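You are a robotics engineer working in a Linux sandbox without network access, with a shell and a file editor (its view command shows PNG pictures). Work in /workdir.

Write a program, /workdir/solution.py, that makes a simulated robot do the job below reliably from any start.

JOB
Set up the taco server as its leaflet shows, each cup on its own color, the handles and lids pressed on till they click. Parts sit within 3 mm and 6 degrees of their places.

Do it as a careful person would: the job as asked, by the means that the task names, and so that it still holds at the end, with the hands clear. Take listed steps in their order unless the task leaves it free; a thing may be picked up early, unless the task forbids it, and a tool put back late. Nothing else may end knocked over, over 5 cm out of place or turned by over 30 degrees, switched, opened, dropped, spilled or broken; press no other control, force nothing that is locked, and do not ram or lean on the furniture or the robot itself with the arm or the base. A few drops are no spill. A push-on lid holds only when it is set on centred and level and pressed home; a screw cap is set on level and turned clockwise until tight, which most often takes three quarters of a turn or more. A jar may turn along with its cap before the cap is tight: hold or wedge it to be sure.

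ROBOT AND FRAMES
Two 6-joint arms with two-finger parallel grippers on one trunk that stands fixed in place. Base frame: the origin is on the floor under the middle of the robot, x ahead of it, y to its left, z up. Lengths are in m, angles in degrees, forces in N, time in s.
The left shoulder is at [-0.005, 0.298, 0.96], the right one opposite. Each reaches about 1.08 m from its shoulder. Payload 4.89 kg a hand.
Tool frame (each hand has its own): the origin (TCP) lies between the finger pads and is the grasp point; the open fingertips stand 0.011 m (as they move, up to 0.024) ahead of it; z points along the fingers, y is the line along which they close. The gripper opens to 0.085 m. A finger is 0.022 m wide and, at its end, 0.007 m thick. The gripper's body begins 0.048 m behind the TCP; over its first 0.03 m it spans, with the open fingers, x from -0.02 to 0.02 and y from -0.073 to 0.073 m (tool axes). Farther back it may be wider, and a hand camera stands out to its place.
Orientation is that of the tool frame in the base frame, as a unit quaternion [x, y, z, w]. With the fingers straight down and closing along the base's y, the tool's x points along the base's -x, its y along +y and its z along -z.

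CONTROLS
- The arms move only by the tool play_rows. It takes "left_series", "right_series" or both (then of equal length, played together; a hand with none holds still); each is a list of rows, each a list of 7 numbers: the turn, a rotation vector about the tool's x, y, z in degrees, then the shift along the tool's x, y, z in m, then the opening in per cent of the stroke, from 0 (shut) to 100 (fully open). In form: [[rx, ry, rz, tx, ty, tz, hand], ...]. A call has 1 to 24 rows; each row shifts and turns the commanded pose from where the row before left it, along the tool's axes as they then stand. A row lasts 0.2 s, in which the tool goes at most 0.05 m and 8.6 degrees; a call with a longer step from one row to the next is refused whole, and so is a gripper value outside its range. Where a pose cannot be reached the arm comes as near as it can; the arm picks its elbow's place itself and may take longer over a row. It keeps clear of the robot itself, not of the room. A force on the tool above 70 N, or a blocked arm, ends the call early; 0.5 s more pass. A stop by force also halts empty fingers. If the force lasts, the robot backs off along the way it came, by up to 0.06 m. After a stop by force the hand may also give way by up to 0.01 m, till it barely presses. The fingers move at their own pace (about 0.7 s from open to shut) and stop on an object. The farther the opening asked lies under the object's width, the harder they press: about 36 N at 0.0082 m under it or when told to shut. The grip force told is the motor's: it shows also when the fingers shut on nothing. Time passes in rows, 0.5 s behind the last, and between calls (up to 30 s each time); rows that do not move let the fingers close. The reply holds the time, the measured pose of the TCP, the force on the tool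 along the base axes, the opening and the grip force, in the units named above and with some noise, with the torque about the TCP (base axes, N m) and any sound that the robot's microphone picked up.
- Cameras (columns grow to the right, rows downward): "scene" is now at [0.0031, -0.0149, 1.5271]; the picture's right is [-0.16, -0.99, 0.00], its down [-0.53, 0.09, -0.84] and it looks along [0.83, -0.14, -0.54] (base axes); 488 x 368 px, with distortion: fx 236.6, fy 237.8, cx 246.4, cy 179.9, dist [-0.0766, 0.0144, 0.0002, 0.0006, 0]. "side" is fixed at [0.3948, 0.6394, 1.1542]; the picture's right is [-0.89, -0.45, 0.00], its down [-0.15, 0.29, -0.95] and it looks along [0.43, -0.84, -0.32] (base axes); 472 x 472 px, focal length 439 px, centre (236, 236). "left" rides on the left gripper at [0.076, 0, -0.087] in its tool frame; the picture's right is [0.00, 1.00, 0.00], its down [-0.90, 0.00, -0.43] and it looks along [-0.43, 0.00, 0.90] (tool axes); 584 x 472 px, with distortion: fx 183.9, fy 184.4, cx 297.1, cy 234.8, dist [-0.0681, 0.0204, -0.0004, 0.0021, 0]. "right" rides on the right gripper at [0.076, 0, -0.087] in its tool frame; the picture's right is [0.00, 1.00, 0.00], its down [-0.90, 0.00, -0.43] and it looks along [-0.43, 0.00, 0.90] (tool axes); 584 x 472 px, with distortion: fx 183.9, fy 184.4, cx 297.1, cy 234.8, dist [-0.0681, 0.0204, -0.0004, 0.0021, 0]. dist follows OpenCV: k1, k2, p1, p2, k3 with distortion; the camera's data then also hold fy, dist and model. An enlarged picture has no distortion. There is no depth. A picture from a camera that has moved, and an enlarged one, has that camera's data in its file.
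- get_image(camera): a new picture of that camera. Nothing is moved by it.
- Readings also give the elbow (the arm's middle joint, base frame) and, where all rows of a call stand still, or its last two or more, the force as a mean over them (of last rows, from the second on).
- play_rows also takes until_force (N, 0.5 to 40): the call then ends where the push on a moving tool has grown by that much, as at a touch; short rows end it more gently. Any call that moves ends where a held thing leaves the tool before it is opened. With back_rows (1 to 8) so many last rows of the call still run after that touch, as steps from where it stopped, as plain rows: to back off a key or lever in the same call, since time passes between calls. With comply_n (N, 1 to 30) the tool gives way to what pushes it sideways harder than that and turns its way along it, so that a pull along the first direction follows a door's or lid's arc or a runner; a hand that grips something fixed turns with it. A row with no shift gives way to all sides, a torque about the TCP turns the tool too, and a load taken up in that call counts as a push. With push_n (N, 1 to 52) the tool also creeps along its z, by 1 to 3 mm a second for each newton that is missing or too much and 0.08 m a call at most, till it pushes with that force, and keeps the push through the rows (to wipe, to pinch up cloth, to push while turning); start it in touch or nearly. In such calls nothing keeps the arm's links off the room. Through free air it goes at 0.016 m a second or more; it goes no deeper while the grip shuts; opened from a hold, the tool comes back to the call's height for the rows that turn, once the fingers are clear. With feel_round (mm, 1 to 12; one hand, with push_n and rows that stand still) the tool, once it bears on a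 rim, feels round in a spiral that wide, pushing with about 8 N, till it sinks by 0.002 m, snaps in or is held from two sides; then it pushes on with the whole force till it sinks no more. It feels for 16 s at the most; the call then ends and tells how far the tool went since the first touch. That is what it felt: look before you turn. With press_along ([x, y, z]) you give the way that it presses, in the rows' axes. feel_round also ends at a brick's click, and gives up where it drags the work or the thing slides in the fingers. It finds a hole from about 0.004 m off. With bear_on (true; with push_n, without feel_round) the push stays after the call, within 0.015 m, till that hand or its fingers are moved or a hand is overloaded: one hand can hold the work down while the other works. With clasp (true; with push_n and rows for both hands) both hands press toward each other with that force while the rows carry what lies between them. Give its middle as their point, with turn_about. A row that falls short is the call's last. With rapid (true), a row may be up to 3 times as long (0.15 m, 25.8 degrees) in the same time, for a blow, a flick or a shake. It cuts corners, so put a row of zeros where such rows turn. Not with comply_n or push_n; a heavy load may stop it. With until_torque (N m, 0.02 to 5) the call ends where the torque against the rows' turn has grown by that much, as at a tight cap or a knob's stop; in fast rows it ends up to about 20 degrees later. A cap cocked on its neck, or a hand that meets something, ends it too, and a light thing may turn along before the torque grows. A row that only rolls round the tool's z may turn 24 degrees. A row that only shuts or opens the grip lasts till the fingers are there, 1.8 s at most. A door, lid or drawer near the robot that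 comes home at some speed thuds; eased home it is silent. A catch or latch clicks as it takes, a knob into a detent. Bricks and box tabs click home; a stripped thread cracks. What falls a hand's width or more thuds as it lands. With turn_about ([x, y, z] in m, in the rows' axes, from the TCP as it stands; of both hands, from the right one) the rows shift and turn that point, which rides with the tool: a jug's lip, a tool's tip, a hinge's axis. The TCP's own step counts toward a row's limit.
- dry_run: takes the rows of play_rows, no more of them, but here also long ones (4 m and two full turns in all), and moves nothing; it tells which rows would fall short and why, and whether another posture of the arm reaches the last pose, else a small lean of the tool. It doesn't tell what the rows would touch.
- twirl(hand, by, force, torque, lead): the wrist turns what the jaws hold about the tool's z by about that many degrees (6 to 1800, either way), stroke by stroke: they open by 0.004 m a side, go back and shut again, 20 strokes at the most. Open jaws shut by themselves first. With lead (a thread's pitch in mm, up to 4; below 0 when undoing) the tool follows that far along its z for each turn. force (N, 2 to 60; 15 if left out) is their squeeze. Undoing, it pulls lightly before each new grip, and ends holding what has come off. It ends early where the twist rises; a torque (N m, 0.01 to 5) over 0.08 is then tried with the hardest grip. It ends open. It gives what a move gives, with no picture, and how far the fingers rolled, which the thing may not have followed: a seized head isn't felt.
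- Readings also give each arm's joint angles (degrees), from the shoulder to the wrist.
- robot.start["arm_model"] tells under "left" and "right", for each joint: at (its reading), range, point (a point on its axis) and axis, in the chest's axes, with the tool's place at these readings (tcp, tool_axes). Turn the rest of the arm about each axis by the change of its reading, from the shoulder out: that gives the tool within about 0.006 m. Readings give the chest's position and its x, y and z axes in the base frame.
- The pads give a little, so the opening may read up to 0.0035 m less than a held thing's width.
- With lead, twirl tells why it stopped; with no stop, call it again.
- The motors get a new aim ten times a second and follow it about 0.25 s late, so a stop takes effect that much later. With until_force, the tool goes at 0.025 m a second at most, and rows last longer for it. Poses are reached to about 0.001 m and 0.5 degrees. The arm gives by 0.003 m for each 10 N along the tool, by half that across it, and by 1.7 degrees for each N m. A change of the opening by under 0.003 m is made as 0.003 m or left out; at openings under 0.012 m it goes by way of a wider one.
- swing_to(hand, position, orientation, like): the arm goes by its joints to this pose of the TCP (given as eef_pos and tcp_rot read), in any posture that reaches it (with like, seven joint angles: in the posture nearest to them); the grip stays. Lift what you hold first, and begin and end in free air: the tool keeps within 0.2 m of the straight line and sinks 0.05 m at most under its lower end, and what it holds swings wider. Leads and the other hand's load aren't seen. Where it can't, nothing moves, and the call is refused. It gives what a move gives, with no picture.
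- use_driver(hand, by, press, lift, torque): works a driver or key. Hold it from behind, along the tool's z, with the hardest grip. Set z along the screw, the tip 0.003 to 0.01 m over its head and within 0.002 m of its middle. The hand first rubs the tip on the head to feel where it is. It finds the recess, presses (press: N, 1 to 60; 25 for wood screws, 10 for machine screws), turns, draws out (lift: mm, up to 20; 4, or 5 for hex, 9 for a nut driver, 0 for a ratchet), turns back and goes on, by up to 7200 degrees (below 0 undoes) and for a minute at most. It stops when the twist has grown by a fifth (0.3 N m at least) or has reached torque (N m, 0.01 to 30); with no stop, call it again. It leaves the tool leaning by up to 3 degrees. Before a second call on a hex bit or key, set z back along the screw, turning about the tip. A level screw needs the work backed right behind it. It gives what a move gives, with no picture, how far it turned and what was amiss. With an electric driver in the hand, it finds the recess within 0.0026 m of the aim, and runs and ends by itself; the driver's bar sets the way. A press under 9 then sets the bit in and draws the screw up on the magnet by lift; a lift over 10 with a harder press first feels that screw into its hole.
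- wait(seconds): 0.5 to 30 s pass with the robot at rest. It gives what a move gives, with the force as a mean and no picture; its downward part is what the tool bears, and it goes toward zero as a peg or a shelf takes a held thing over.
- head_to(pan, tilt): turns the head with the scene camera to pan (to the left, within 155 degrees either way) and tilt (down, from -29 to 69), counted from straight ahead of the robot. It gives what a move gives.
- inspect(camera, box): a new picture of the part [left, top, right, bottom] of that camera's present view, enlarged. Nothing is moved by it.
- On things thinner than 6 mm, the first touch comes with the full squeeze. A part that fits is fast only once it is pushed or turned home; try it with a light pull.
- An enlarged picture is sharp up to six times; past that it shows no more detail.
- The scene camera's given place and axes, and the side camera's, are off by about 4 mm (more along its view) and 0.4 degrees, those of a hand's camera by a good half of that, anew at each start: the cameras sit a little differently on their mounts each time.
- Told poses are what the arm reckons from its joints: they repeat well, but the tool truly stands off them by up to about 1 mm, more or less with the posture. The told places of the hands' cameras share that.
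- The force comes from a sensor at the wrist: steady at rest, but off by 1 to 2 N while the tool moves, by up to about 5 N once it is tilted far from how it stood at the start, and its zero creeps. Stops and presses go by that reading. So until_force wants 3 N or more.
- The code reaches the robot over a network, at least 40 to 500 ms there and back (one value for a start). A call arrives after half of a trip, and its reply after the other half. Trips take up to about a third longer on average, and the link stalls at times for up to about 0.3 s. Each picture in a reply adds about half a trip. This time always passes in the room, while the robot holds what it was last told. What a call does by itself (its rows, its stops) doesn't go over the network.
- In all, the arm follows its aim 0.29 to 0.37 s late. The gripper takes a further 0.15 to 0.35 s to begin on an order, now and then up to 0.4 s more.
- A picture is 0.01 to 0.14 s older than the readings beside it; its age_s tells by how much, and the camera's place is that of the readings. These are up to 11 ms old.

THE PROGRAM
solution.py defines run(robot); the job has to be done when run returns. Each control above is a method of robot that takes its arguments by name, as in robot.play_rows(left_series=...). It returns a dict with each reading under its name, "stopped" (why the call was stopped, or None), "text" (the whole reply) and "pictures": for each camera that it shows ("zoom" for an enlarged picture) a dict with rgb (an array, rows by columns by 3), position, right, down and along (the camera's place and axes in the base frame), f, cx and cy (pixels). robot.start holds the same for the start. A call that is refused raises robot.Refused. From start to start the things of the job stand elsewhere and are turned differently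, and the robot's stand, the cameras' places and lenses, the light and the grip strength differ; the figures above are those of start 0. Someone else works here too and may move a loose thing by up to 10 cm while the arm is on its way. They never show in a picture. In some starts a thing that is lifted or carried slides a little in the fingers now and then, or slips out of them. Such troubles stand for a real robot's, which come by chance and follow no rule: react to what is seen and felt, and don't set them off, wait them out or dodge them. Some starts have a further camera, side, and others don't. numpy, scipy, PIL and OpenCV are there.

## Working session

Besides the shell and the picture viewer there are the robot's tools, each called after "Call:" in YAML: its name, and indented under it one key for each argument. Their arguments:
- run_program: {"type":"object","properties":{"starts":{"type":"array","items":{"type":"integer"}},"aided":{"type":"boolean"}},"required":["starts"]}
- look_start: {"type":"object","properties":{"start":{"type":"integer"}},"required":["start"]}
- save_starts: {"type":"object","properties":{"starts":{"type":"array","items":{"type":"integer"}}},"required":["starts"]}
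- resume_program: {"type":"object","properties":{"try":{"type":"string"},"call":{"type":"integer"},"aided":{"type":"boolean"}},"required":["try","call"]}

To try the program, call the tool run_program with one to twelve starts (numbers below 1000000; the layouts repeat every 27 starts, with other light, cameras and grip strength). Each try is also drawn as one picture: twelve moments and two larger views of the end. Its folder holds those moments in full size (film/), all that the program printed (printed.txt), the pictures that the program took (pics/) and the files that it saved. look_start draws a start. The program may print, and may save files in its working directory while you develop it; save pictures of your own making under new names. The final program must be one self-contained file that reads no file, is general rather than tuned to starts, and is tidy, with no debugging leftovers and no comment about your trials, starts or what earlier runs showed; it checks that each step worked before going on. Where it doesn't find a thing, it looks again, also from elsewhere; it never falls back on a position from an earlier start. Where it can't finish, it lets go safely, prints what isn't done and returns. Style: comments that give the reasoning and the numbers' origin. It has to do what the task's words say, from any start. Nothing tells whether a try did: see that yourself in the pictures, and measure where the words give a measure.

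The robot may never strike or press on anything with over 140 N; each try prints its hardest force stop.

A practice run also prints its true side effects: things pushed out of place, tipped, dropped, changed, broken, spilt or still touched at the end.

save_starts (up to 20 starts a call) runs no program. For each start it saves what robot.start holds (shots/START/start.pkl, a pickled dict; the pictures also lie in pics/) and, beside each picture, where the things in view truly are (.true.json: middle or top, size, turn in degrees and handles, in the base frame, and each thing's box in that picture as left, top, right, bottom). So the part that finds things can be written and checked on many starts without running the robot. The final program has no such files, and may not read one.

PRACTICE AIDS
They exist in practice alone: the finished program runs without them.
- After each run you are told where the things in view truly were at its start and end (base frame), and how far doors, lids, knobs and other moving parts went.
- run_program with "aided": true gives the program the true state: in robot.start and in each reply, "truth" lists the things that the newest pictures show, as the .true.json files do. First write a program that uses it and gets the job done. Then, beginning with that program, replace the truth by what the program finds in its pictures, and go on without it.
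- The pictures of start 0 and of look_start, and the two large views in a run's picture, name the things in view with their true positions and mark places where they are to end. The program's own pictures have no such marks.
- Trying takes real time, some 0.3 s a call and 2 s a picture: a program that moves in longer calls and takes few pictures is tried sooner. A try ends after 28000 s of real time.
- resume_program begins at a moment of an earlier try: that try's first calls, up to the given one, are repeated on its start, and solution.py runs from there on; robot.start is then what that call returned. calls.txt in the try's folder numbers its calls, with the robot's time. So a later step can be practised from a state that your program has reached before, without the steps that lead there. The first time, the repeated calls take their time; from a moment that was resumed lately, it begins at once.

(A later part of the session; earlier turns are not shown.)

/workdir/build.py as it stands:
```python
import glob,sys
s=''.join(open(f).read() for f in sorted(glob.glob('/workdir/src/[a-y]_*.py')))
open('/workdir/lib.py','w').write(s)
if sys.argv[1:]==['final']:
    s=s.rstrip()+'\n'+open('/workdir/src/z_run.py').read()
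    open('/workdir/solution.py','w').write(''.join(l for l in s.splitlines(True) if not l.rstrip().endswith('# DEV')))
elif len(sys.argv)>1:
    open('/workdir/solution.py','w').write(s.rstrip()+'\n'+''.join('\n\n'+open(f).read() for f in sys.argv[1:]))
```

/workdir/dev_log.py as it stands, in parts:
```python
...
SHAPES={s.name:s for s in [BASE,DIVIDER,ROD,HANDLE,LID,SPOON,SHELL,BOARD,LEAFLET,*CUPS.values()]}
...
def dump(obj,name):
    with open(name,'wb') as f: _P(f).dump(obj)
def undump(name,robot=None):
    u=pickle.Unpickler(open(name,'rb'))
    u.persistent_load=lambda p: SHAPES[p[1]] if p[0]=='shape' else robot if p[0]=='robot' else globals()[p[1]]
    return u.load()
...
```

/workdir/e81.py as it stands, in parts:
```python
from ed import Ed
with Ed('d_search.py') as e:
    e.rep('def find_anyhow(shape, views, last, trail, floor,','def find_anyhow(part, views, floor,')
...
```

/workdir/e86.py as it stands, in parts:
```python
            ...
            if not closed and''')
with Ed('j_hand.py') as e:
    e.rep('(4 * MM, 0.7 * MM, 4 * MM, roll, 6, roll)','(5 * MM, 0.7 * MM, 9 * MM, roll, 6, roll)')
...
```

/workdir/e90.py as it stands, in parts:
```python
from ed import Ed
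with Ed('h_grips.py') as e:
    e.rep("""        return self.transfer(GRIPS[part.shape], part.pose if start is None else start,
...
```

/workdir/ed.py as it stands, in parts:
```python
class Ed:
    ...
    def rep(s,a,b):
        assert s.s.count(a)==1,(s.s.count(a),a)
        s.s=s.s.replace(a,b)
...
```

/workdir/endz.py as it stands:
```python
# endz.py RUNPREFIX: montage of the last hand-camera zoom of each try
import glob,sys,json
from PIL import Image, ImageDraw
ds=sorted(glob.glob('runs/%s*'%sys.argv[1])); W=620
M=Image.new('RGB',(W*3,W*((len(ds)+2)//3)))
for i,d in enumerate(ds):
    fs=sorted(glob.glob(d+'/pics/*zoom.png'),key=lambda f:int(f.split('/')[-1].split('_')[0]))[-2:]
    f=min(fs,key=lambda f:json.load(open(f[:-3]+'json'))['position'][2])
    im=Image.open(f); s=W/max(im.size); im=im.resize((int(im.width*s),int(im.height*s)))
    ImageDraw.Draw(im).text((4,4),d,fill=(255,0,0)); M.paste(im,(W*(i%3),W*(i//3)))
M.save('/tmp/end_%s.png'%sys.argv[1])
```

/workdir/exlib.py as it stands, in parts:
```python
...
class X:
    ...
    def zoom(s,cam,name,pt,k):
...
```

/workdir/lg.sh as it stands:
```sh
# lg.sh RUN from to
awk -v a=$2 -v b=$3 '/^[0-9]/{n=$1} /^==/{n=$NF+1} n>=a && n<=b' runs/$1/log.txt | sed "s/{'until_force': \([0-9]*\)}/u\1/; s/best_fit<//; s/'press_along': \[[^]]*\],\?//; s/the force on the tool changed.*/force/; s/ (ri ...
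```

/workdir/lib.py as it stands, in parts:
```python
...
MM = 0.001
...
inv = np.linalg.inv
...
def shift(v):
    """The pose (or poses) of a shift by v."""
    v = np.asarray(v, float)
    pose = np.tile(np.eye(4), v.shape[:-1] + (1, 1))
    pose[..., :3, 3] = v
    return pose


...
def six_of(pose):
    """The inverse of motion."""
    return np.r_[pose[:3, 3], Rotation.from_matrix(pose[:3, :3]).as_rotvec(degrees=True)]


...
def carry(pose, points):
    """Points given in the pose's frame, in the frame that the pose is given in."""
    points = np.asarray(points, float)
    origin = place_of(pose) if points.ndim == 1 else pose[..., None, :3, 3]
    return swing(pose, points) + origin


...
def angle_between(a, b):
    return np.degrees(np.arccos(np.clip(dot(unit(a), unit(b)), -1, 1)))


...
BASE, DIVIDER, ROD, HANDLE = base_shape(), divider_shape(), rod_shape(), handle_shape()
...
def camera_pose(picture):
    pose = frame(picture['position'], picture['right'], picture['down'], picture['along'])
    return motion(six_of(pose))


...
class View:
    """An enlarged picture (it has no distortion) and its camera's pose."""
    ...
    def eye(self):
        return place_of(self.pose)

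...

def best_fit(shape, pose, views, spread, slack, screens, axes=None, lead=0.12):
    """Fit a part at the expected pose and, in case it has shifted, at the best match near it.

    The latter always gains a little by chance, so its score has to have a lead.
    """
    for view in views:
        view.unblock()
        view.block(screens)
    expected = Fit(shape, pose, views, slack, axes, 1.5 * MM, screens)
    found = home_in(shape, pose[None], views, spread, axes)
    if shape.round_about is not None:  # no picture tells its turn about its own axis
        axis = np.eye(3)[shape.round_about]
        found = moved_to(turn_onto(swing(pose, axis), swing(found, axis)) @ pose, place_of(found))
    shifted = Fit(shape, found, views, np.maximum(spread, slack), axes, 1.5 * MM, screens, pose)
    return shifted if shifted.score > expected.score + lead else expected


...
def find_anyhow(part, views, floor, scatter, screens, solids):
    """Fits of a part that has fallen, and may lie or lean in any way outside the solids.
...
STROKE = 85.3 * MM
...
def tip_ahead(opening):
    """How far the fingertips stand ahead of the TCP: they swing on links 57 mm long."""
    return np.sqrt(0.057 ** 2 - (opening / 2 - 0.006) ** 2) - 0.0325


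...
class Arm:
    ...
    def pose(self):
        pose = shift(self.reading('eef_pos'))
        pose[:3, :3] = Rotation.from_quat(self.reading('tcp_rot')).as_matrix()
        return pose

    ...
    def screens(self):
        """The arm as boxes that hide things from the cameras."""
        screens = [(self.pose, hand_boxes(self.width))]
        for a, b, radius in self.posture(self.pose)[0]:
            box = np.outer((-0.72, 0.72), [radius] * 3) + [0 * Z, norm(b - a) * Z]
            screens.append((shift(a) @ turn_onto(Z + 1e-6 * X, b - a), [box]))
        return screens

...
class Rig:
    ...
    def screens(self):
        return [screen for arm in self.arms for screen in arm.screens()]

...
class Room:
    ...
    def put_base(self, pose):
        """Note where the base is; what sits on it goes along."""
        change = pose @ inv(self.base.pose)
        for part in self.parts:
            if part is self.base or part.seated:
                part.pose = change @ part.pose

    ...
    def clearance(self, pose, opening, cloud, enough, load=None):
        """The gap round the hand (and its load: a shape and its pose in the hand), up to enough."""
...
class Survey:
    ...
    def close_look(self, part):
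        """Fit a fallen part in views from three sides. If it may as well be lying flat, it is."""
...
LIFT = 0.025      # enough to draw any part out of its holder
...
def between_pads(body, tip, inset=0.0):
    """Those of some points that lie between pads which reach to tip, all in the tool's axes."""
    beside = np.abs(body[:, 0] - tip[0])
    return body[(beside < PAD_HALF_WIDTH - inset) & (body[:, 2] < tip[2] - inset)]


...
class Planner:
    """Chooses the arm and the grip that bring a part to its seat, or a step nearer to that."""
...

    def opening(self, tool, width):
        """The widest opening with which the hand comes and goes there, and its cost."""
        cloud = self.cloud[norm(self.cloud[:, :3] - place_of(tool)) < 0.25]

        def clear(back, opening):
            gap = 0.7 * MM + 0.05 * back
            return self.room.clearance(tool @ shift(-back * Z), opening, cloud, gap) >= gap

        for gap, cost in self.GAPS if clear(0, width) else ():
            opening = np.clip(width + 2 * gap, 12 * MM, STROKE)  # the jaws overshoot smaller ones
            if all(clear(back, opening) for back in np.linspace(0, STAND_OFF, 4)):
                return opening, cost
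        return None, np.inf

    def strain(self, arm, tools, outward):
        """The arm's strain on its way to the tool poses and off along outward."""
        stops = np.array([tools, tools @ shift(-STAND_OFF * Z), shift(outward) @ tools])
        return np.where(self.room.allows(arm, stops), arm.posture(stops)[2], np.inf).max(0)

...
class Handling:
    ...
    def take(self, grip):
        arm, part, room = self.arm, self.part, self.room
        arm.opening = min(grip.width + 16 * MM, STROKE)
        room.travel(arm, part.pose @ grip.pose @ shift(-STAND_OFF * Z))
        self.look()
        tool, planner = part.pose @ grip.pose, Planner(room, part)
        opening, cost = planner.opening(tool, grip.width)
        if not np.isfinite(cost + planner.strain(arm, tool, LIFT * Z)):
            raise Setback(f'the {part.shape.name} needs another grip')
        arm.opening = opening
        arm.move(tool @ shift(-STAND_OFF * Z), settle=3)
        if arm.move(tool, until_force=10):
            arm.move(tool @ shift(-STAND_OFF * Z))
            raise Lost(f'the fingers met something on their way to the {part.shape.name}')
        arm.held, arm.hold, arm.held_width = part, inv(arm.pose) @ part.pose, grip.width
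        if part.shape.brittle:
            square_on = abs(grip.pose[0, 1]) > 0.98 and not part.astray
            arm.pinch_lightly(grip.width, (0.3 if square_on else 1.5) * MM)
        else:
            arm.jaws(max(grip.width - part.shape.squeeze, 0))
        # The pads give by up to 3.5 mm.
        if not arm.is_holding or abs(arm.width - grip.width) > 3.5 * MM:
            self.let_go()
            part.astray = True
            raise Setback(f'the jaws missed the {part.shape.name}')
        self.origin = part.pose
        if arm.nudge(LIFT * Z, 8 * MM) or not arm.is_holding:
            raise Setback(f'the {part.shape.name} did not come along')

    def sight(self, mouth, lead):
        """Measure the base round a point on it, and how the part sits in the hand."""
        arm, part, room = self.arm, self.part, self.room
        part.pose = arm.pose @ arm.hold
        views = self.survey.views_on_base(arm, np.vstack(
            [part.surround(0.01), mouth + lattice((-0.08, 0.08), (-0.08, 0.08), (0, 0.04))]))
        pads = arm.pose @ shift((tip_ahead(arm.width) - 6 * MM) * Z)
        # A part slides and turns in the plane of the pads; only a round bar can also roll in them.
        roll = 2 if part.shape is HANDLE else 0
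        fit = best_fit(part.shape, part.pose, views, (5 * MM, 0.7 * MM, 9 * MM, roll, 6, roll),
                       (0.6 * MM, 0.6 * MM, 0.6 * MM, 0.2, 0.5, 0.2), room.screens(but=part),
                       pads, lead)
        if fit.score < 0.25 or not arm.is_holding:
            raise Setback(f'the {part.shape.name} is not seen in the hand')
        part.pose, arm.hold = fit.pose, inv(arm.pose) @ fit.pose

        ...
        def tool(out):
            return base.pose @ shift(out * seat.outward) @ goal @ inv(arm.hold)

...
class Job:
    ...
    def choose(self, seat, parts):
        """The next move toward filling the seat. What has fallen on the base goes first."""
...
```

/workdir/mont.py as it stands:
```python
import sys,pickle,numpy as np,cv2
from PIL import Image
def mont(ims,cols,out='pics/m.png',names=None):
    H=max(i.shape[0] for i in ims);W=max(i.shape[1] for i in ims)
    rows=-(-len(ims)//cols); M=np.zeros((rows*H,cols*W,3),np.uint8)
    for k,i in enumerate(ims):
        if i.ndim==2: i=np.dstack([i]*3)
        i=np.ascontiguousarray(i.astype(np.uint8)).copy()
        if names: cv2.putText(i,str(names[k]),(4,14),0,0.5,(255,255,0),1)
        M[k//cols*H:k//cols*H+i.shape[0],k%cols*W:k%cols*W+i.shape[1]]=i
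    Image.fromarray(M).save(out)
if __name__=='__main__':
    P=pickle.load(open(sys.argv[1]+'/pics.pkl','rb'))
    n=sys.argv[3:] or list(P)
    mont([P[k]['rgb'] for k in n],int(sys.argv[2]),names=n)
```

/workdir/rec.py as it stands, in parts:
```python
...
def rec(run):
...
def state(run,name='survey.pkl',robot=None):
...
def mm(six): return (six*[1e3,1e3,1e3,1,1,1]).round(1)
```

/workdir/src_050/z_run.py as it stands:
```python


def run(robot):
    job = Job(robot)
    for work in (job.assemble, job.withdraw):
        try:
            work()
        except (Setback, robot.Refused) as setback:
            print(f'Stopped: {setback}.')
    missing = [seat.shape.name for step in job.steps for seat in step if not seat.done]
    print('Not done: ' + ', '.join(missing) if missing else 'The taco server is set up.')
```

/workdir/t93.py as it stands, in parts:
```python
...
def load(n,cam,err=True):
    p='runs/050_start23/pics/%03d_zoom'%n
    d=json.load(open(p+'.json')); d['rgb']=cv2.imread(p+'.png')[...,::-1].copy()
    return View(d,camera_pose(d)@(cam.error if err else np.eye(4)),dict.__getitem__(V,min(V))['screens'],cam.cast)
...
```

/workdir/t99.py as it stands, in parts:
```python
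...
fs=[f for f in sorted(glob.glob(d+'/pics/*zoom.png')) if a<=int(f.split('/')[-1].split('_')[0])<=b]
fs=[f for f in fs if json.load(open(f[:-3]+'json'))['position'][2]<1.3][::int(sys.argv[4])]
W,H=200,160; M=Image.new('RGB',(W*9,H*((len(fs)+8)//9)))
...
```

```bash
cd /workdir && cat res.sh dev_res.py | cut -c1-300; ls runs/057_start313/job*; sed -n 204,210p runs/056_start313/calls.txt; grep -n "def allows" -A17 src/f_room.py; grep -n "class Part" -A36 src/f_room.py
```

```text
# res.sh RUN N [inject]
python3 build.py; python3 -c "
from rec import *
dump(state('$1','job$2.pkl',Counted.__new__(Counted)),'/workdir/resume.pkl')"
sed "s#^RESUME=None#RESUME=('/workdir/resume.pkl',$2)#" dev_job.py > dev_res.py; python3 build.py dev_log.py $3 dev_res.py
import traceback
RESUME=('/workdir/resume.pkl',473)
def run(robot):
    robot=Counted(robot); record(robot)
    import builtins,re
    def pr(*a,**k):
        if 'file' in k: builtins.print(*a,**k)
        else:
            s=re.sub(r'Trying again: |the \w+ arm did not get there: |; the commanded pose is now the measured one|stopped in row \d+ \(\w+ hand\): |\bthe ','',' '.join(map(str,a)))
            builtins.print(robot.n,s,end=' | '); dump(job,'job%d.pkl'%robot.n); builtins.print('!!',*a,file=robot.log)
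    globals()['print']=pr
    inst=Job.install
    def install(job,seat,*a):
        print('==',seat.shape.name,robot.n,file=robot.log); return inst(job,seat,*a)
    Job.install=install
    ch=Job.choose
    def choose(job,seat,parts):
        dump(job,'job%d.pkl'%robot.n); t=time.time(); part,tr=ch(job,seat,parts); room=job.room; g=tr.goal
        where='push' if not tr.grip.width else 'seat' if room.is_on_base(place_of(g)) else 'edge' if carry(inv(room.front),carry(g,part.shape.middle))[0]<.01 else 'table'
        print('>> %s tilt %.0f at'%(part.shape.name,angle_between(part.pose[:3,2],Z)),part.middle,'%s(%s w%.0f t%.0f>%.0f c%.0f) %.0fs'%(where,tr.arm.side[0],tr.grip.width*1e3,angle_between((part.pose@tr.grip.pose)[:3,2],-Z),angle_between((g@tr.grip.pose)[:3,2],-Z),tr.cost,time.time()-t),file=robot.
        return part,tr
    Job.choose=choose
    if RESUME:
        job=undump(RESUME[0],robot); job.rig.robot=robot; robot.n=RESUME[1]; ts=Survey.take_stock; Survey.begin=lambda s:0
        def skip(s): Survey.take_stock=ts
        Survey.take_stock=skip; job.due=[]; job.rig.note(robot.start)
        for p in job.room.parts: p.berths=getattr(p,"berths",[])
        for st in job.steps:
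            for q in st: q.failed_grips=getattr(q,'failed_grips',[]); q.setbacks=min(q.setbacks,1)
    else: job=Job(robot)
    if 'inject' in globals(): inject(job,robot)
    try:
        for work in (job.assemble, job.withdraw):
            try: work()
            except Setback as setback: pr('Stopped:',setback)
        pr([seat.shape.name for step in job.steps for seat in step if not seat.done][:1] or 'ALL DONE')
    except Exception: pr(traceback.format_exc()[-700:])
    finally: keep()
runs/057_start313/job100.pkl
runs/057_start313/job106.pkl
runs/057_start313/job130.pkl
runs/057_start313/job132.pkl
runs/057_start313/job150.pkl
runs/057_start313/job185.pkl
runs/057_start313/job214.pkl
runs/057_start313/job249.pkl
runs/057_start313/job278.pkl
runs/057_start313/job314.pkl
runs/057_start313/job343.pkl
runs/057_start313/job345.pkl
runs/057_start313/job368.pkl
runs/057_start313/job398.pkl
runs/057_start313/job424.pkl
runs/057_start313/job444.pkl
runs/057_start313/job451.pkl
runs/057_start313/job46.pkl
runs/057_start313/job475.pkl
runs/057_start313/job48.pkl
runs/057_start313/job483.pkl
runs/057_start313/job506.pkl
runs/057_start313/job536.pkl
runs/057_start313/job553.pkl
runs/057_start313/job585.pkl
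runs/057_start313/job600.pkl
runs/057_start313/job615.pkl
runs/057_start313/job633.pkl
runs/057_start313/job64.pkl
runs/057_start313/job652.pkl
runs/057_start313/job66.pkl
runs/057_start313/job672.pkl
runs/057_start313/job694.pkl
runs/057_start313/job709.pkl
runs/057_start313/job724.pkl
runs/057_start313/job742.pkl
runs/057_start313/job776.pkl
runs/057_start313/job806.pkl
runs/057_start313/job81.pkl
runs/057_start313/job83.pkl
runs/057_start313/job840.pkl
runs/057_start313/job98.pkl
204 422.1 s play_rows
205 422.2 s inspect
206 422.4 s inspect
207 428.6 s play_rows
208 428.7 s inspect
209 432.4 s play_rows
210 432.5 s inspect
185:    def allows(self, arm, poses, mind_other=False, leeway=0.0):
186-        """Which tool poses does the arm reach, clear of the room (and of the other arm)?"""
187-        allowed = np.isfinite(arm.posture(poses)[2])
188-        centres, radii = arm.spheres(poses)
189-        hand = carry(poses, corners_of(hand_boxes(STROKE)[:6]))
190-        headroom = centres[..., 2] - radii - self.roof[self.cell_of(centres)]
191-        allowed = allowed & (headroom > 0.02 - leeway).all(-1)
192-        for point, normal in self.walls:
193-            allowed = allowed & ((centres - point) @ normal > radii + 0.02 - leeway).all(-1)
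194-            allowed = allowed & ((hand - point) @ normal > 0.004 - 0.5 * leeway).all(-1)
195-        if mind_other:
196-            other = self.rig.other(arm)
197-            theirs = np.vstack([other.spheres(other.pose)[0], place_of(other.pose)])
198-            ours = np.concatenate([centres, hand], -2)
199-            allowed = allowed & (norm(ours[..., None, :] - theirs) > 0.13).all((-1, -2))
200-        return allowed
201-
202-    def clearance(self, pose, opening, cloud, enough, load=None):
34:class Part:
35-    """One part of the kit and where it was last seen."""
36-
37-    def __init__(self, shape, pose):
38-        self.shape, self.pose = shape, pose
39-        self.skin = skin(shape)
40-        self.seated = False
41-        self.astray = False  # has it fallen, so that it may lie or lean in any way?
42-        self.trail = 0 * Z   # from its pose, the stretch along which it may have left the hand
43-        self.berths = []     # where it was taken and was to go: it may have dropped in there
44-
45-    @property
46-    def middle(self):
47-        return carry(self.pose, self.shape.middle)
48-
49-    def cloud(self):
50-        give = self.shape.give * self.seated  # sideways only: from above it is given a wider berth
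51-        return np.c_[carry(self.pose, self.skin[:, :3]) + 2 * give * Z, self.skin[:, 3] - give]
52-
53-    def surround(self, margin):
54-        """The corners of a box round the part, for aiming a camera."""
55-        return carry(self.pose, corners_of([self.shape.bounds + [[-margin], [margin]]]))
56-
57-
58-class Room:
59-    """The table top as a grid of cells, the parts on it, and the walls along its far edges."""
60-
61-    GRID_X, GRID_Y = np.arange(0.3, 1.5, CELL), np.arange(-1.2, 0.9, CELL)
62-    HOLDER_HEIGHT = 30 * MM  # the shells' rack is no higher
63-    POST_HEIGHT = 0.22       # a strange thing may carry posts that are too thin to be mapped
64-    LINK_DISC = cv2.getStructuringElement(cv2.MORPH_ELLIPSE, (29, 29))  # a link's width, in cells
65-
66-    def __init__(self, rig):
67-        self.rig = rig
68-        self.height = USUAL_HEIGHT
69-        self.base, self.parts = None, []
70-        self.walls = []  # (a point on it, its normal into the room)
```

```bash
cd /workdir && python3 build.py && cat > t100.py <<'E'
from rec import *
import json,os
job=state('057_start313','job444.pkl'); room=job.room; arm=job.rig.arms[0]
def pic(n):
    f='runs/056_start313/pics/%03d_zoom'%n; d=json.load(open(f+'.json')); d['rgb']=cv2.imread(f+'.png')[...,::-1]
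    cam=job.rig.head if d['position'][2]>1.4 else arm.camera
    return View(d,camera_pose(d)@cam.error,[],cam.cast)
ns=[int(os.path.basename(f)[:3]) for f in sorted(glob.glob('runs/056_start313/pics/*zoom.png'))]
print([(n,round(pic(n).eye[2],2),int(pic(n).f)) for n in ns if 230<n<270])
fit=best_fit(room.landmark,room.base.pose,[pic(239)],(6*MM,6*MM,0,0,0,2),(1*MM,1*MM,.5*MM,.05,.05,.2),[]); print(fit.score,fit.pose[:3,3]); room.put_base(fit.pose)
h=[p for p in room.parts if p.shape is HANDLE and not p.seated][0]; room.parts.remove(h)
views=[pic(n) for n in ns if 218<n<230][:5]
h.pose=room.base.pose@shift((.11,-.02,.02)); fits=find_anyhow(h,views,room.height,.03,room.screens(),[])
print([f.score for f in fits]); h.pose=fits[0].pose; h.astray=True; room.parts.append(h); print(h.middle)
dump(job,'j313.pkl')
E
python3 t100.py
```

```text
[(231, np.float64(0.97), 841), (233, np.float64(0.97), 809), (236, np.float64(0.96), 847), (237, np.float64(1.51), 1241), (239, np.float64(1.03), 216), (240, np.float64(1.51), 1073), (242, np.float64(0.79), 665), (244, np.float64(0.98), 297), (246, np.float64(0.99), 325), (248, np.float64(0.99), 327), (250, np.float64(0.98), 298), (253, np.float64(0.97), 245), (254, np.float64(1.51), 1224), (256, np.float64(0.97), 839), (258, np.float64(0.97), 816), (260, np.float64(0.96), 847), (261, np.float64(1.51), 1240), (263, np.float64(1.03), 214), (264, np.float64(1.51), 1060), (268, np.float64(0.92), 726)]
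0.5671079955858336 [ 0.72 -0.34  0.76]
[np.float64(0.32408760258897223), np.float64(0.32804826241341334), np.float64(0.3252675700323917), np.float64(0.32408760258897223), np.float64(0.2842071022187773), np.float64(0.16620444698123138)]
[ 0.7  -0.46  0.77]
```

```bash
cd /workdir && cat > t101.py <<'E'
from rec import *
import json,os
job=undump('j313.pkl'); room=job.room; arm=job.rig.arms[0]
def pic(n):
    f='runs/056_start313/pics/%03d_zoom'%n; d=json.load(open(f+'.json')); d['rgb']=cv2.imread(f+'.png')[...,::-1]
    cam=job.rig.head if d['position'][2]>1.4 else arm.camera
    return View(d,camera_pose(d)@cam.error,[],cam.cast)
h=room.parts.pop(); seat=job.steps[2][1]
views=[pic(n) for n in (231,233,236,237)]
fits=find_anyhow(h,views,room.height,.03,room.screens(),[]); h.pose=max(fits,key=lambda f:f.score).pose
job.survey.views_round=lambda *a:views
f=job.survey.close_look(h); h.pose=f.pose; room.parts.append(h); print(f.score,h.middle*1e3,h.pose[2,:3])
for k in range(3):
    part,tr=job.choose(seat,[h]); pl=Planner(room,h); tool=h.pose@tr.grip.pose
    print('grip',tr.grip.width,tr.cost,tool[:3,2],pl.opening(tool,tr.grip.width),pl.strain(arm,tool,LIFT*Z))
    for o in (0,3,5,8,12): print(o,[round(1e3*room.clearance(tool@shift(-b*Z),min(tr.grip.width+o*MM,STROKE),pl.cloud,.01),2) for b in np.linspace(0,.05,4)])
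    seat.failed_grips.append(tr.grip)
for n in (242,268):
    fit=best_fit(HANDLE,h.pose,[pic(n)],(3*MM,3*MM,0,3,3,3),(1*MM,1*MM,.4*MM,.3,.3,.5),room.screens(but=h)); print(fit.score,mm(six_of(inv(h.pose)@fit.pose)),carry(fit.pose,HANDLE.middle)*1e3)
E
python3 t101.py
```

```text
0.602509133924264 [ 695.29 -463.65  767.69] [-1.    0.   -0.08]
grip 0.0738 88.298226964881 [ 0.72  0.3  -0.63] (np.float64(0.0853), 0) 0.0
0 [np.float64(0.83), 10.0, 10.0, 10.0]
3 [np.float64(1.67), 10.0, 10.0, 10.0]
5 [np.float64(2.34), 10.0, 10.0, 10.0]
8 [np.float64(3.45), 10.0, 10.0, 10.0]
12 [np.float64(3.81), 10.0, 10.0, 10.0]
grip 0.0738 112.13748447417075 [ 0.77  0.33 -0.54] (np.float64(0.0853), 0) 0.0005514398473835522
0 [np.float64(1.05), 10.0, 10.0, 10.0]
3 [np.float64(1.08), 10.0, 10.0, 10.0]
5 [np.float64(1.08), 10.0, 10.0, 10.0]
8 [np.float64(1.08), 10.0, 10.0, 10.0]
12 [np.float64(1.08), 10.0, 10.0, 10.0]
grip 0.009800000000000001 130.6385179794578 [ 0.72  0.3  -0.63] (np.float64(0.0218), 0) 0.0
0 [np.float64(0.85), 10.0, 10.0, 10.0]
3 [np.float64(0.84), 10.0, 10.0, 10.0]
5 [np.float64(0.86), 10.0, 10.0, 10.0]
8 [np.float64(1.1), 10.0, 10.0, 10.0]
12 [np.float64(2.21), 10.0, 10.0, 10.0]
0.7407777688241481 [ 0.5  0.4  0.5  0.   0.1 -0. ] [ 694.99 -464.21  767.17]
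0.7859055304300671 [ 0.1  0.3 -0.   0.1  0.  -0. ] [ 695.43 -463.95  767.61]
```

```bash
cd /workdir && bash lg.sh 057_start313 536 585 150 | grep -v -E "fit base|fit divider|misfit divider|tie rod" | awk 'NR<26 || /misfit|to go|push|!!|click/' | head -50; bash lg.sh 055_start215 184 200 150 | grep -v -E "fit base" | head -24
```

```text
537 r 12 10.0 [.5841, .1775, .7922] F [-.9, -.1, .5] w .0848 .0 
 fit handle look .64 [60] [ .1 -.7 .1 -0. 0. 0. ]
 fit handle look .66 [60] [ .1 -.8 .3 -0. -0. .2]
539 r 4 10.0 [.5834, .1789, .7924] F [-.5, .0, .2] w .0848 .1 
540 r 4 10.0 u10 [.6226, .1786, .7602] F [-1.1, -.6, .4] w .0848 .0 
541 r 1 74.8 [.6224, .1785, .7604] F [-1.3, -.7, 1.0] w .074 34.0 
542 r 5 74.8 [.6225, .1784, .7856] F [-1.1, .6, -.4] w .074 34.3 
543 r 24 74.8 [.7249, -.4733, .8067] F [-1.0, -2.2, -.9] w .074 33.9 
544 r 1 74.8 [.725, -.4732, .8068] F [-1.0, -2.1, -1.0] w .074 33.8 
 fit handle sight .58 [40, 0] [ 1.2 0. .2 0. .3 -0. ]
 fit handle sight .66 [52, 0] [ .2 .3 -1.4 .5 3. -.6]
547 r 2 74.8 [.7256, -.4714, .7993] F [-.7, -1.9, -.3] w .074 33.6 
548 r 7 74.8 u6 [.7263, -.4713, .7859] F [-.2, -1.4, -1.4] w .074 33.3 stopped in row 7: force
549 r 5 74.8 {'push_n': 14, 'feel_round': 3} [.7198, -.4749, .7818] F [-7.0, -2.8, 8.1] w .074 34.1 [-1.01, -2.01, 6.02]
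 to go -.2
550 r 1 10.0 [.7196, -.4748, .7811] F [.6, -1.6, -1.0] w .0852 .1 
551 r 6 10.0 [.72, -.4386, .8128] F [-.5, -2.5, -.3] w .0852 .0 
 fit handle is_home .07 [60, 0] [-.1 -.1 -0. -0. -0. 0. ]
 fit handle is_home .34 [48, 0] [-2. -.4 -1.2 -.3 -.4 .6]
 misfit handle [ 1.4 -7.9 -.9] 3.2
 misfit handle [ 1.4 -7.9 -.9] 3.2
!! Trying again: the handle does not sit right.
554 r 21 10.0 [.7441, -.5613, .9131] F [-.6, 1.2, .9] w .0852 .0 
556 r 10 10.0 [.8219, -.531, .8851] F [1.3, .4, 1.4] w .0852 .0 
558 r 8 10.0 [.8225, -.4512, .8868] F [.9, -.1, .3] w .0852 .0 
 misfit handle [.2 .4 .3] .1
 misfit handle [ .3 -.4 .9] .5
 misfit handle [ .2 -.4 1. ] .4
 misfit handle [ .2 -.4 1. ] .4
580 r 8 .0 {'push_n': 15, } [.7195, -.4886, .8237] F [-1.9, .6, 14.5] w .0 29.0 [-1.47, .72, 12.82]
581 r 8 .0 {'push_n': 25, } [.7194, -.4884, .8226] F [-4.9, 1.7, 23.5] w .0 28.8 snap [-4.28, 1.64, 22.75]
 misfit handle [.2 .1 .2] .0
 misfit handle [-0. -.2 -.1] .1
184 r 4 74.8 [.7645, -.4183, .8035] F [.1, -.6, .1] w .0741 26.2 
 fit handle sight .74 [38, 0] [ .2 -0. -.1 -0. .1 0. ]
 fit handle sight .81 [38, 0] [ .5 -0. -2.7 0. .4 0. ]
187 r 2 74.8 [.7633, -.4184, .7967] F [.1, -.8, -.1] w .0741 26.2 
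188 r 7 74.8 u6 [.7631, -.4181, .7911] F [.0, -.7, .0] w .0741 25.6 stopped in row 5: force
189 r 5 74.8 {'push_n': 14, 'feel_round': 3} [.7611, -.4217, .7783] F [3.9, -6.9, 8.4] w .0741 25.8 [-.75, -.29, 6.51]
 to go -1.5
190 r 1 9.4 [.7611, -.4217, .7783] F [.0, -.9, .0] w .0768 .0 
191 r 7 9.4 [.759, -.3856, .8113] F [.1, -1.3, -.2] w .0768 .1 
 fit handle is_home .17 [48, 0] [-.6 .7 -.1 0. -.1 -.1]
 fit handle is_home .54 [48, 0] [-2. 1.7 -.9 -.5 -.3 2.1]
 misfit handle [ 1.5 -.5 -2.1] 1.8
 misfit handle [ 1.5 -.5 -2.1] 1.8
!! Trying again: the handle does not sit right.
194 r 21 9.4 [.7931, -.507, .9112] F [.2, 1.3, .6] w .0768 .0 
196 r 13 9.4 [.8577, -.4394, .898] F [1.0, -.1, .7] w .0768 .1 
198 r 17 9.4 [.8563, -.4326, .9002] F [.4, -1.2, .1] w .0768 .1 
200 r 11 9.4 [.7924, -.3657, .9126] F [.4, -.5, .3] w .0768 .1 
```

```bash
cd /workdir && cat > t102.py <<'E'
from rec import *
import os,re
for d in sorted(glob.glob('runs/04[7-9]*')+glob.glob('runs/05*')):
    if not os.path.exists(d+'/rec.pkl'): continue
    F=pickle.load(open(d+'/rec.pkl','rb'))['fits']; fs=[f for f in F if f['by']=='best_fit<sight' and f['shape']=='handle']
    L={int(l.split()[0]):l for l in open(d+'/log.txt') if l[0].isdigit()}
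    pos=lambda l:np.array(eval(re.search(r"(\[[^\]]*\]) F",l).group(1)))
    for a,b in zip(fs[::2],fs[1::2]):
        n=a['n']
        if n+2 not in L or float(L[n+1].split(' w ')[1].split()[0])<.05 or 'until' not in L[n+2]: continue
        R=a['pose'][:3,:3].T; s=np.sign((R@a['axes'][:3,2])[0]); feel='feel' in L.get(n+3,'')
        print(d[5:],n,'tilt %.0f'%angle_between(a['axes'][:3,2],-Z),'cam %.1f'%a['axes'][2,0],'%.2f %.2f'%(a['score'],b['score']),mm(six_of(inv(a['start'])@b['pose']))*(s,s,1,s,s,1),'sank %.1f'%((pos(L[n+1])-pos(L[n+2]))[2]*1e3),(R@(pos(L[n+3])-pos(L[n+2]))*1e3*(s,s,1)).round(1) if feel else '')
E
python3 t102.py
```

```text
047_start171 185 tilt 44 cam 0.7 0.78 0.82 [-0.5  0.  -2.   0.   0.7  0.3] sank 15.8 
047_start173 185 tilt 43 cam 0.7 0.66 0.65 [-0.   0.3  0.7 -0.2  0.6 -0.1] sank 16.2 
048_start175 316 tilt 44 cam 0.7 0.60 0.62 [ 0.2  0.2 -0.9 -0.   0.2  0.2] sank 14.9 
048_start177 185 tilt 44 cam 0.7 0.73 0.72 [-0.7 -0.2  0.3 -0.   1.  -0.2] sank 6.7 [ -0.2  -0.1 -10.3]
048_start196 185 tilt 43 cam 0.7 0.62 0.73 [ 0.4 -0.3 -2.  -0.4  0.6  0.7] sank 15.0 
049_start179 159 tilt 65 cam 0.9 0.62 0.71 [ 1.7 -0.  -1.2  0.1 -2.4  0.1] sank 3.6 [-0.9 -0.9 -4.5]
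049_start179 168 tilt 63 cam 0.9 0.35 0.34 [ 0.1  0.  -0.1 -0.1 -0.1  0. ] sank 8.0 [ -1.4   2.7 -10.5]
049_start179 209 tilt 64 cam 0.9 0.69 0.72 [ 0.3  0.5 -0.3  0.3  1.   0.4] sank 14.6 
049_start179 241 tilt 44 cam 0.7 0.76 0.75 [ 0.5 -0.2 -1.7 -0.2  0.3 -0.3] sank 6.8 [ -0.8  -0.4 -11.9]
049_start189 193 tilt 43 cam 0.7 0.76 0.80 [ 0.2 -0.4 -2.7 -0.4  0.5 -0.1] sank 14.1 
049_start191 185 tilt 44 cam 0.7 0.76 0.83 [ 1.  -0.1 -1.7 -0.1  0.1  0.2] sank 15.4 
053_start22 168 tilt 57 cam 0.8 0.68 0.72 [-0.8  0.1 -0.6  0.3  1.  -0.3] sank 6.1 [ -0.2  -1.  -11. ]
053_start22 247 tilt 37 cam -0.6 0.67 0.73 [-1.3  0.5  0.2  0.1  0.2  0.2] sank 6.9 [-0.6  0.  -9.6]
053_start25 156 tilt 57 cam 0.8 0.63 0.66 [ 0.6 -0.4 -0.9 -0.4  0.5 -0.2] sank 15.3 
053_start47 190 tilt 57 cam 0.8 0.67 0.68 [ 0.2 -0.2 -1.  -0.2  0.5 -0.1] sank 6.7 [ -1.7  -3.7 -11.7]
054_start198 183 tilt 43 cam 0.7 0.64 0.65 [-0.4  0.4 -0.2  0.2  0.8  0.2] sank 6.7 [  1.2   9.2 -11.2]
055_start199 185 tilt 43 cam 0.7 0.78 0.79 [-0.9 -0.  -1.4 -0.1  1.1 -0.1] sank 15.8 
055_start200 184 tilt 43 cam 0.7 0.62 0.72 [-0.2  0.1  1.4 -0.1  0.3  0.4] sank 7.7 [ -1.8   8.2 -11.5]
055_start209 182 tilt 57 cam 0.8 0.54 0.65 [ 0.4 -0.8 -1.7 -0.8  0.6  0.4] sank 15.4 
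055_start211 250 tilt 57 cam 0.8 0.58 0.59 [-0.4  0.2 -1.2  0.   1.8  0.4] sank 6.1 [  1.9  -2.7 -10.3]
055_start211 282 tilt 37 cam -0.6 0.61 0.71 [ 1.4  0.5 -0.8  0.5  0.6  0.4] sank 15.5 
055_start215 186 tilt 43 cam 0.7 0.74 0.81 [ 0.5 -0.  -2.7  0.   0.4  0. ] sank 5.6 [  3.5  -2.2 -12.8]
057_start313 546 tilt 44 cam 0.7 0.58 0.66 [ 0.2  0.3 -1.4  0.5  3.  -0.6] sank 13.4 [ 3.3 -6.7 -4.1]
```

```bash
cd /workdir && cp -r src src_052 && cat > e93.py <<'E'
from ed import Ed
with Ed('d_search.py') as e:
    e.rep('''def best_fit(shape, pose, views, spread, slack, screens, axes=None, lead=0.12):''',
          '''def best_fit(shape, pose, views, spread, slack, screens, axes=None, lead=0.12,
             is_possible=lambda pose: True):''')
    e.rep('''    return shifted if shifted.score > expected.score + lead else expected
''','''    better = shifted.score > expected.score + lead and is_possible(shifted.pose)
    return shifted if better else expected
''')
with Ed('j_hand.py') as e:
    e.rep('''        opening, cost = planner.opening(tool, grip.width)
        if not np.isfinite(cost + planner.strain(arm, tool, LIFT * Z)):
''','''        # This look may differ by 0.6 mm from the one that the grip was chosen by.
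        opening = (planner.opening(tool, grip.width)[0]
                   or planner.opening(tool, grip.width, leeway=0.6 * MM)[0])
        if not opening or not np.isfinite(planner.strain(arm, tool, LIFT * Z)):
''')
    e.rep('''    def sight(self, mouth, lead):''','''    def fills_the_jaws(self, pose):
        """Would the part, with that pose, keep the jaws as far apart as they are?"""
        arm = self.arm
        body = carry(inv(arm.pose) @ pose, self.part.shape.body)
        across = between_pads(body, tip_ahead(arm.width) * Z)[:, 1]
        return len(across) > 0 and np.ptp(across) > 0.75 * arm.width

    def sight(self, mouth, lead):''')
    e.rep('''                       pads, lead)''','''                       pads, lead, self.fills_the_jaws)''')
with Ed('h_grips.py') as e:
    e.rep('''    def opening(self, tool, width):''','''    def opening(self, tool, width, leeway=0.0):''')
    e.rep('''            gap = 0.7 * MM + 0.05 * back''','''            gap = 0.7 * MM - leeway + 0.05 * back''')
E
python3 e93.py; python3 build.py; grep -n "def gap_to" -A16 lib.py; cat > t103.py <<'E'
from rec import *
import os,re,collections
C=collections.Counter()
for d in sorted(glob.glob('runs/04*')+glob.glob('runs/05*')):
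    if not os.path.exists(d+'/rec.pkl'): continue
    F=pickle.load(open(d+'/rec.pkl','rb'))['fits']; fs=[f for f in F if f['by']=='best_fit<sight']
    L={int(l.split()[0]):l for l in open(d+'/log.txt') if l[0].isdigit()}
    for a,b in zip(fs[::2],fs[1::2]):
        w=float(L[max(k for k in L if k<=a['n'])].split(' w ')[1].split()[0]); sh=SHAPES[a['shape']]; o=[]
        for f in (a,b):
            p=between_pads(carry(inv(f['axes'])@f['pose'],sh.body),6*MM*Z)[:,1]; o.append(bool(len(p)>0 and np.ptp(p)>.75*w))
        C[a['shape'],*o]+=1
        if not o[1] and b['score']>a['score']+.03 : print(d,a['n'],a['shape'],'%.2f %.2f'%(a['score'],b['score']),o,w,mm(six_of(inv(a['pose'])@b['pose'])))
print(sorted(C.items()))
E
python3 t103.py
```

```text
1370:def gap_to(cloud, pose, boxes, enough):
1371-    """The least distance from boxes at a pose to the cloud, or enough if it is more."""
1372-    local = carry(inv(pose), cloud[:, :3])
1373-    reach = enough + cloud[:, 3:]
1374-    near = ((local > boxes[:, 0].min(0) - reach) & (local < boxes[:, 1].max(0) + reach)).all(1)
1375-    if not near.any():
1376-        return enough
1377-    beyond = np.maximum(boxes[:, 0] - local[near, None], local[near, None] - boxes[:, 1])
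1378-    distance = norm(np.maximum(beyond, 0)) + np.minimum(beyond.max(-1), 0)
1379-    return min(enough, (distance.min(1) - cloud[near, 3]).min())
1380-
1381-
1382-class Part:
1383-    """One part of the kit and where it was last seen."""
1384-
1385-    def __init__(self, shape, pose):
1386-        self.shape, self.pose = shape, pose
runs/051_start23 128 tie rod 0.64 0.70 [True, False] 0.0059 [ 1.5 -0.  -6.3 -0.  -0.6 -0. ]
runs/057_start313 159 tie rod 0.56 0.70 [True, False] 0.006 [ 1.1 -0.1 -6.4 -0.  -0.6  0. ]
runs/057_start313 223 tie rod 0.53 0.70 [True, False] 0.006 [ 1.4  0.7 -6.4 -0.   0.1  0.1]
runs/057_start313 288 tie rod 0.58 0.73 [True, False] 0.006 [ 2.2 -3.6 -4.8 -0.  -0.   0.1]
runs/057_start320 134 tie rod 0.56 0.68 [True, False] 0.0061 [ 1.5  0.8 -6.2 -0.  -0.2 -0. ]
[(('divider', True, True), 205), (('green cup', True, True), 47), (('handle', True, True), 99), (('lid', True, True), 140), (('red cup', True, True), 45), (('shell', True, True), 134), (('spoon', True, True), 165), (('tie rod', False, False), 5), (('tie rod', False, True), 10), (('tie rod', True, False), 6), (('tie rod', True, True), 59), (('white cup', True, True), 45)]
```

```bash
cd /workdir && python3 build.py dev_log.py dev_job.py
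```

```text
(no output)
```

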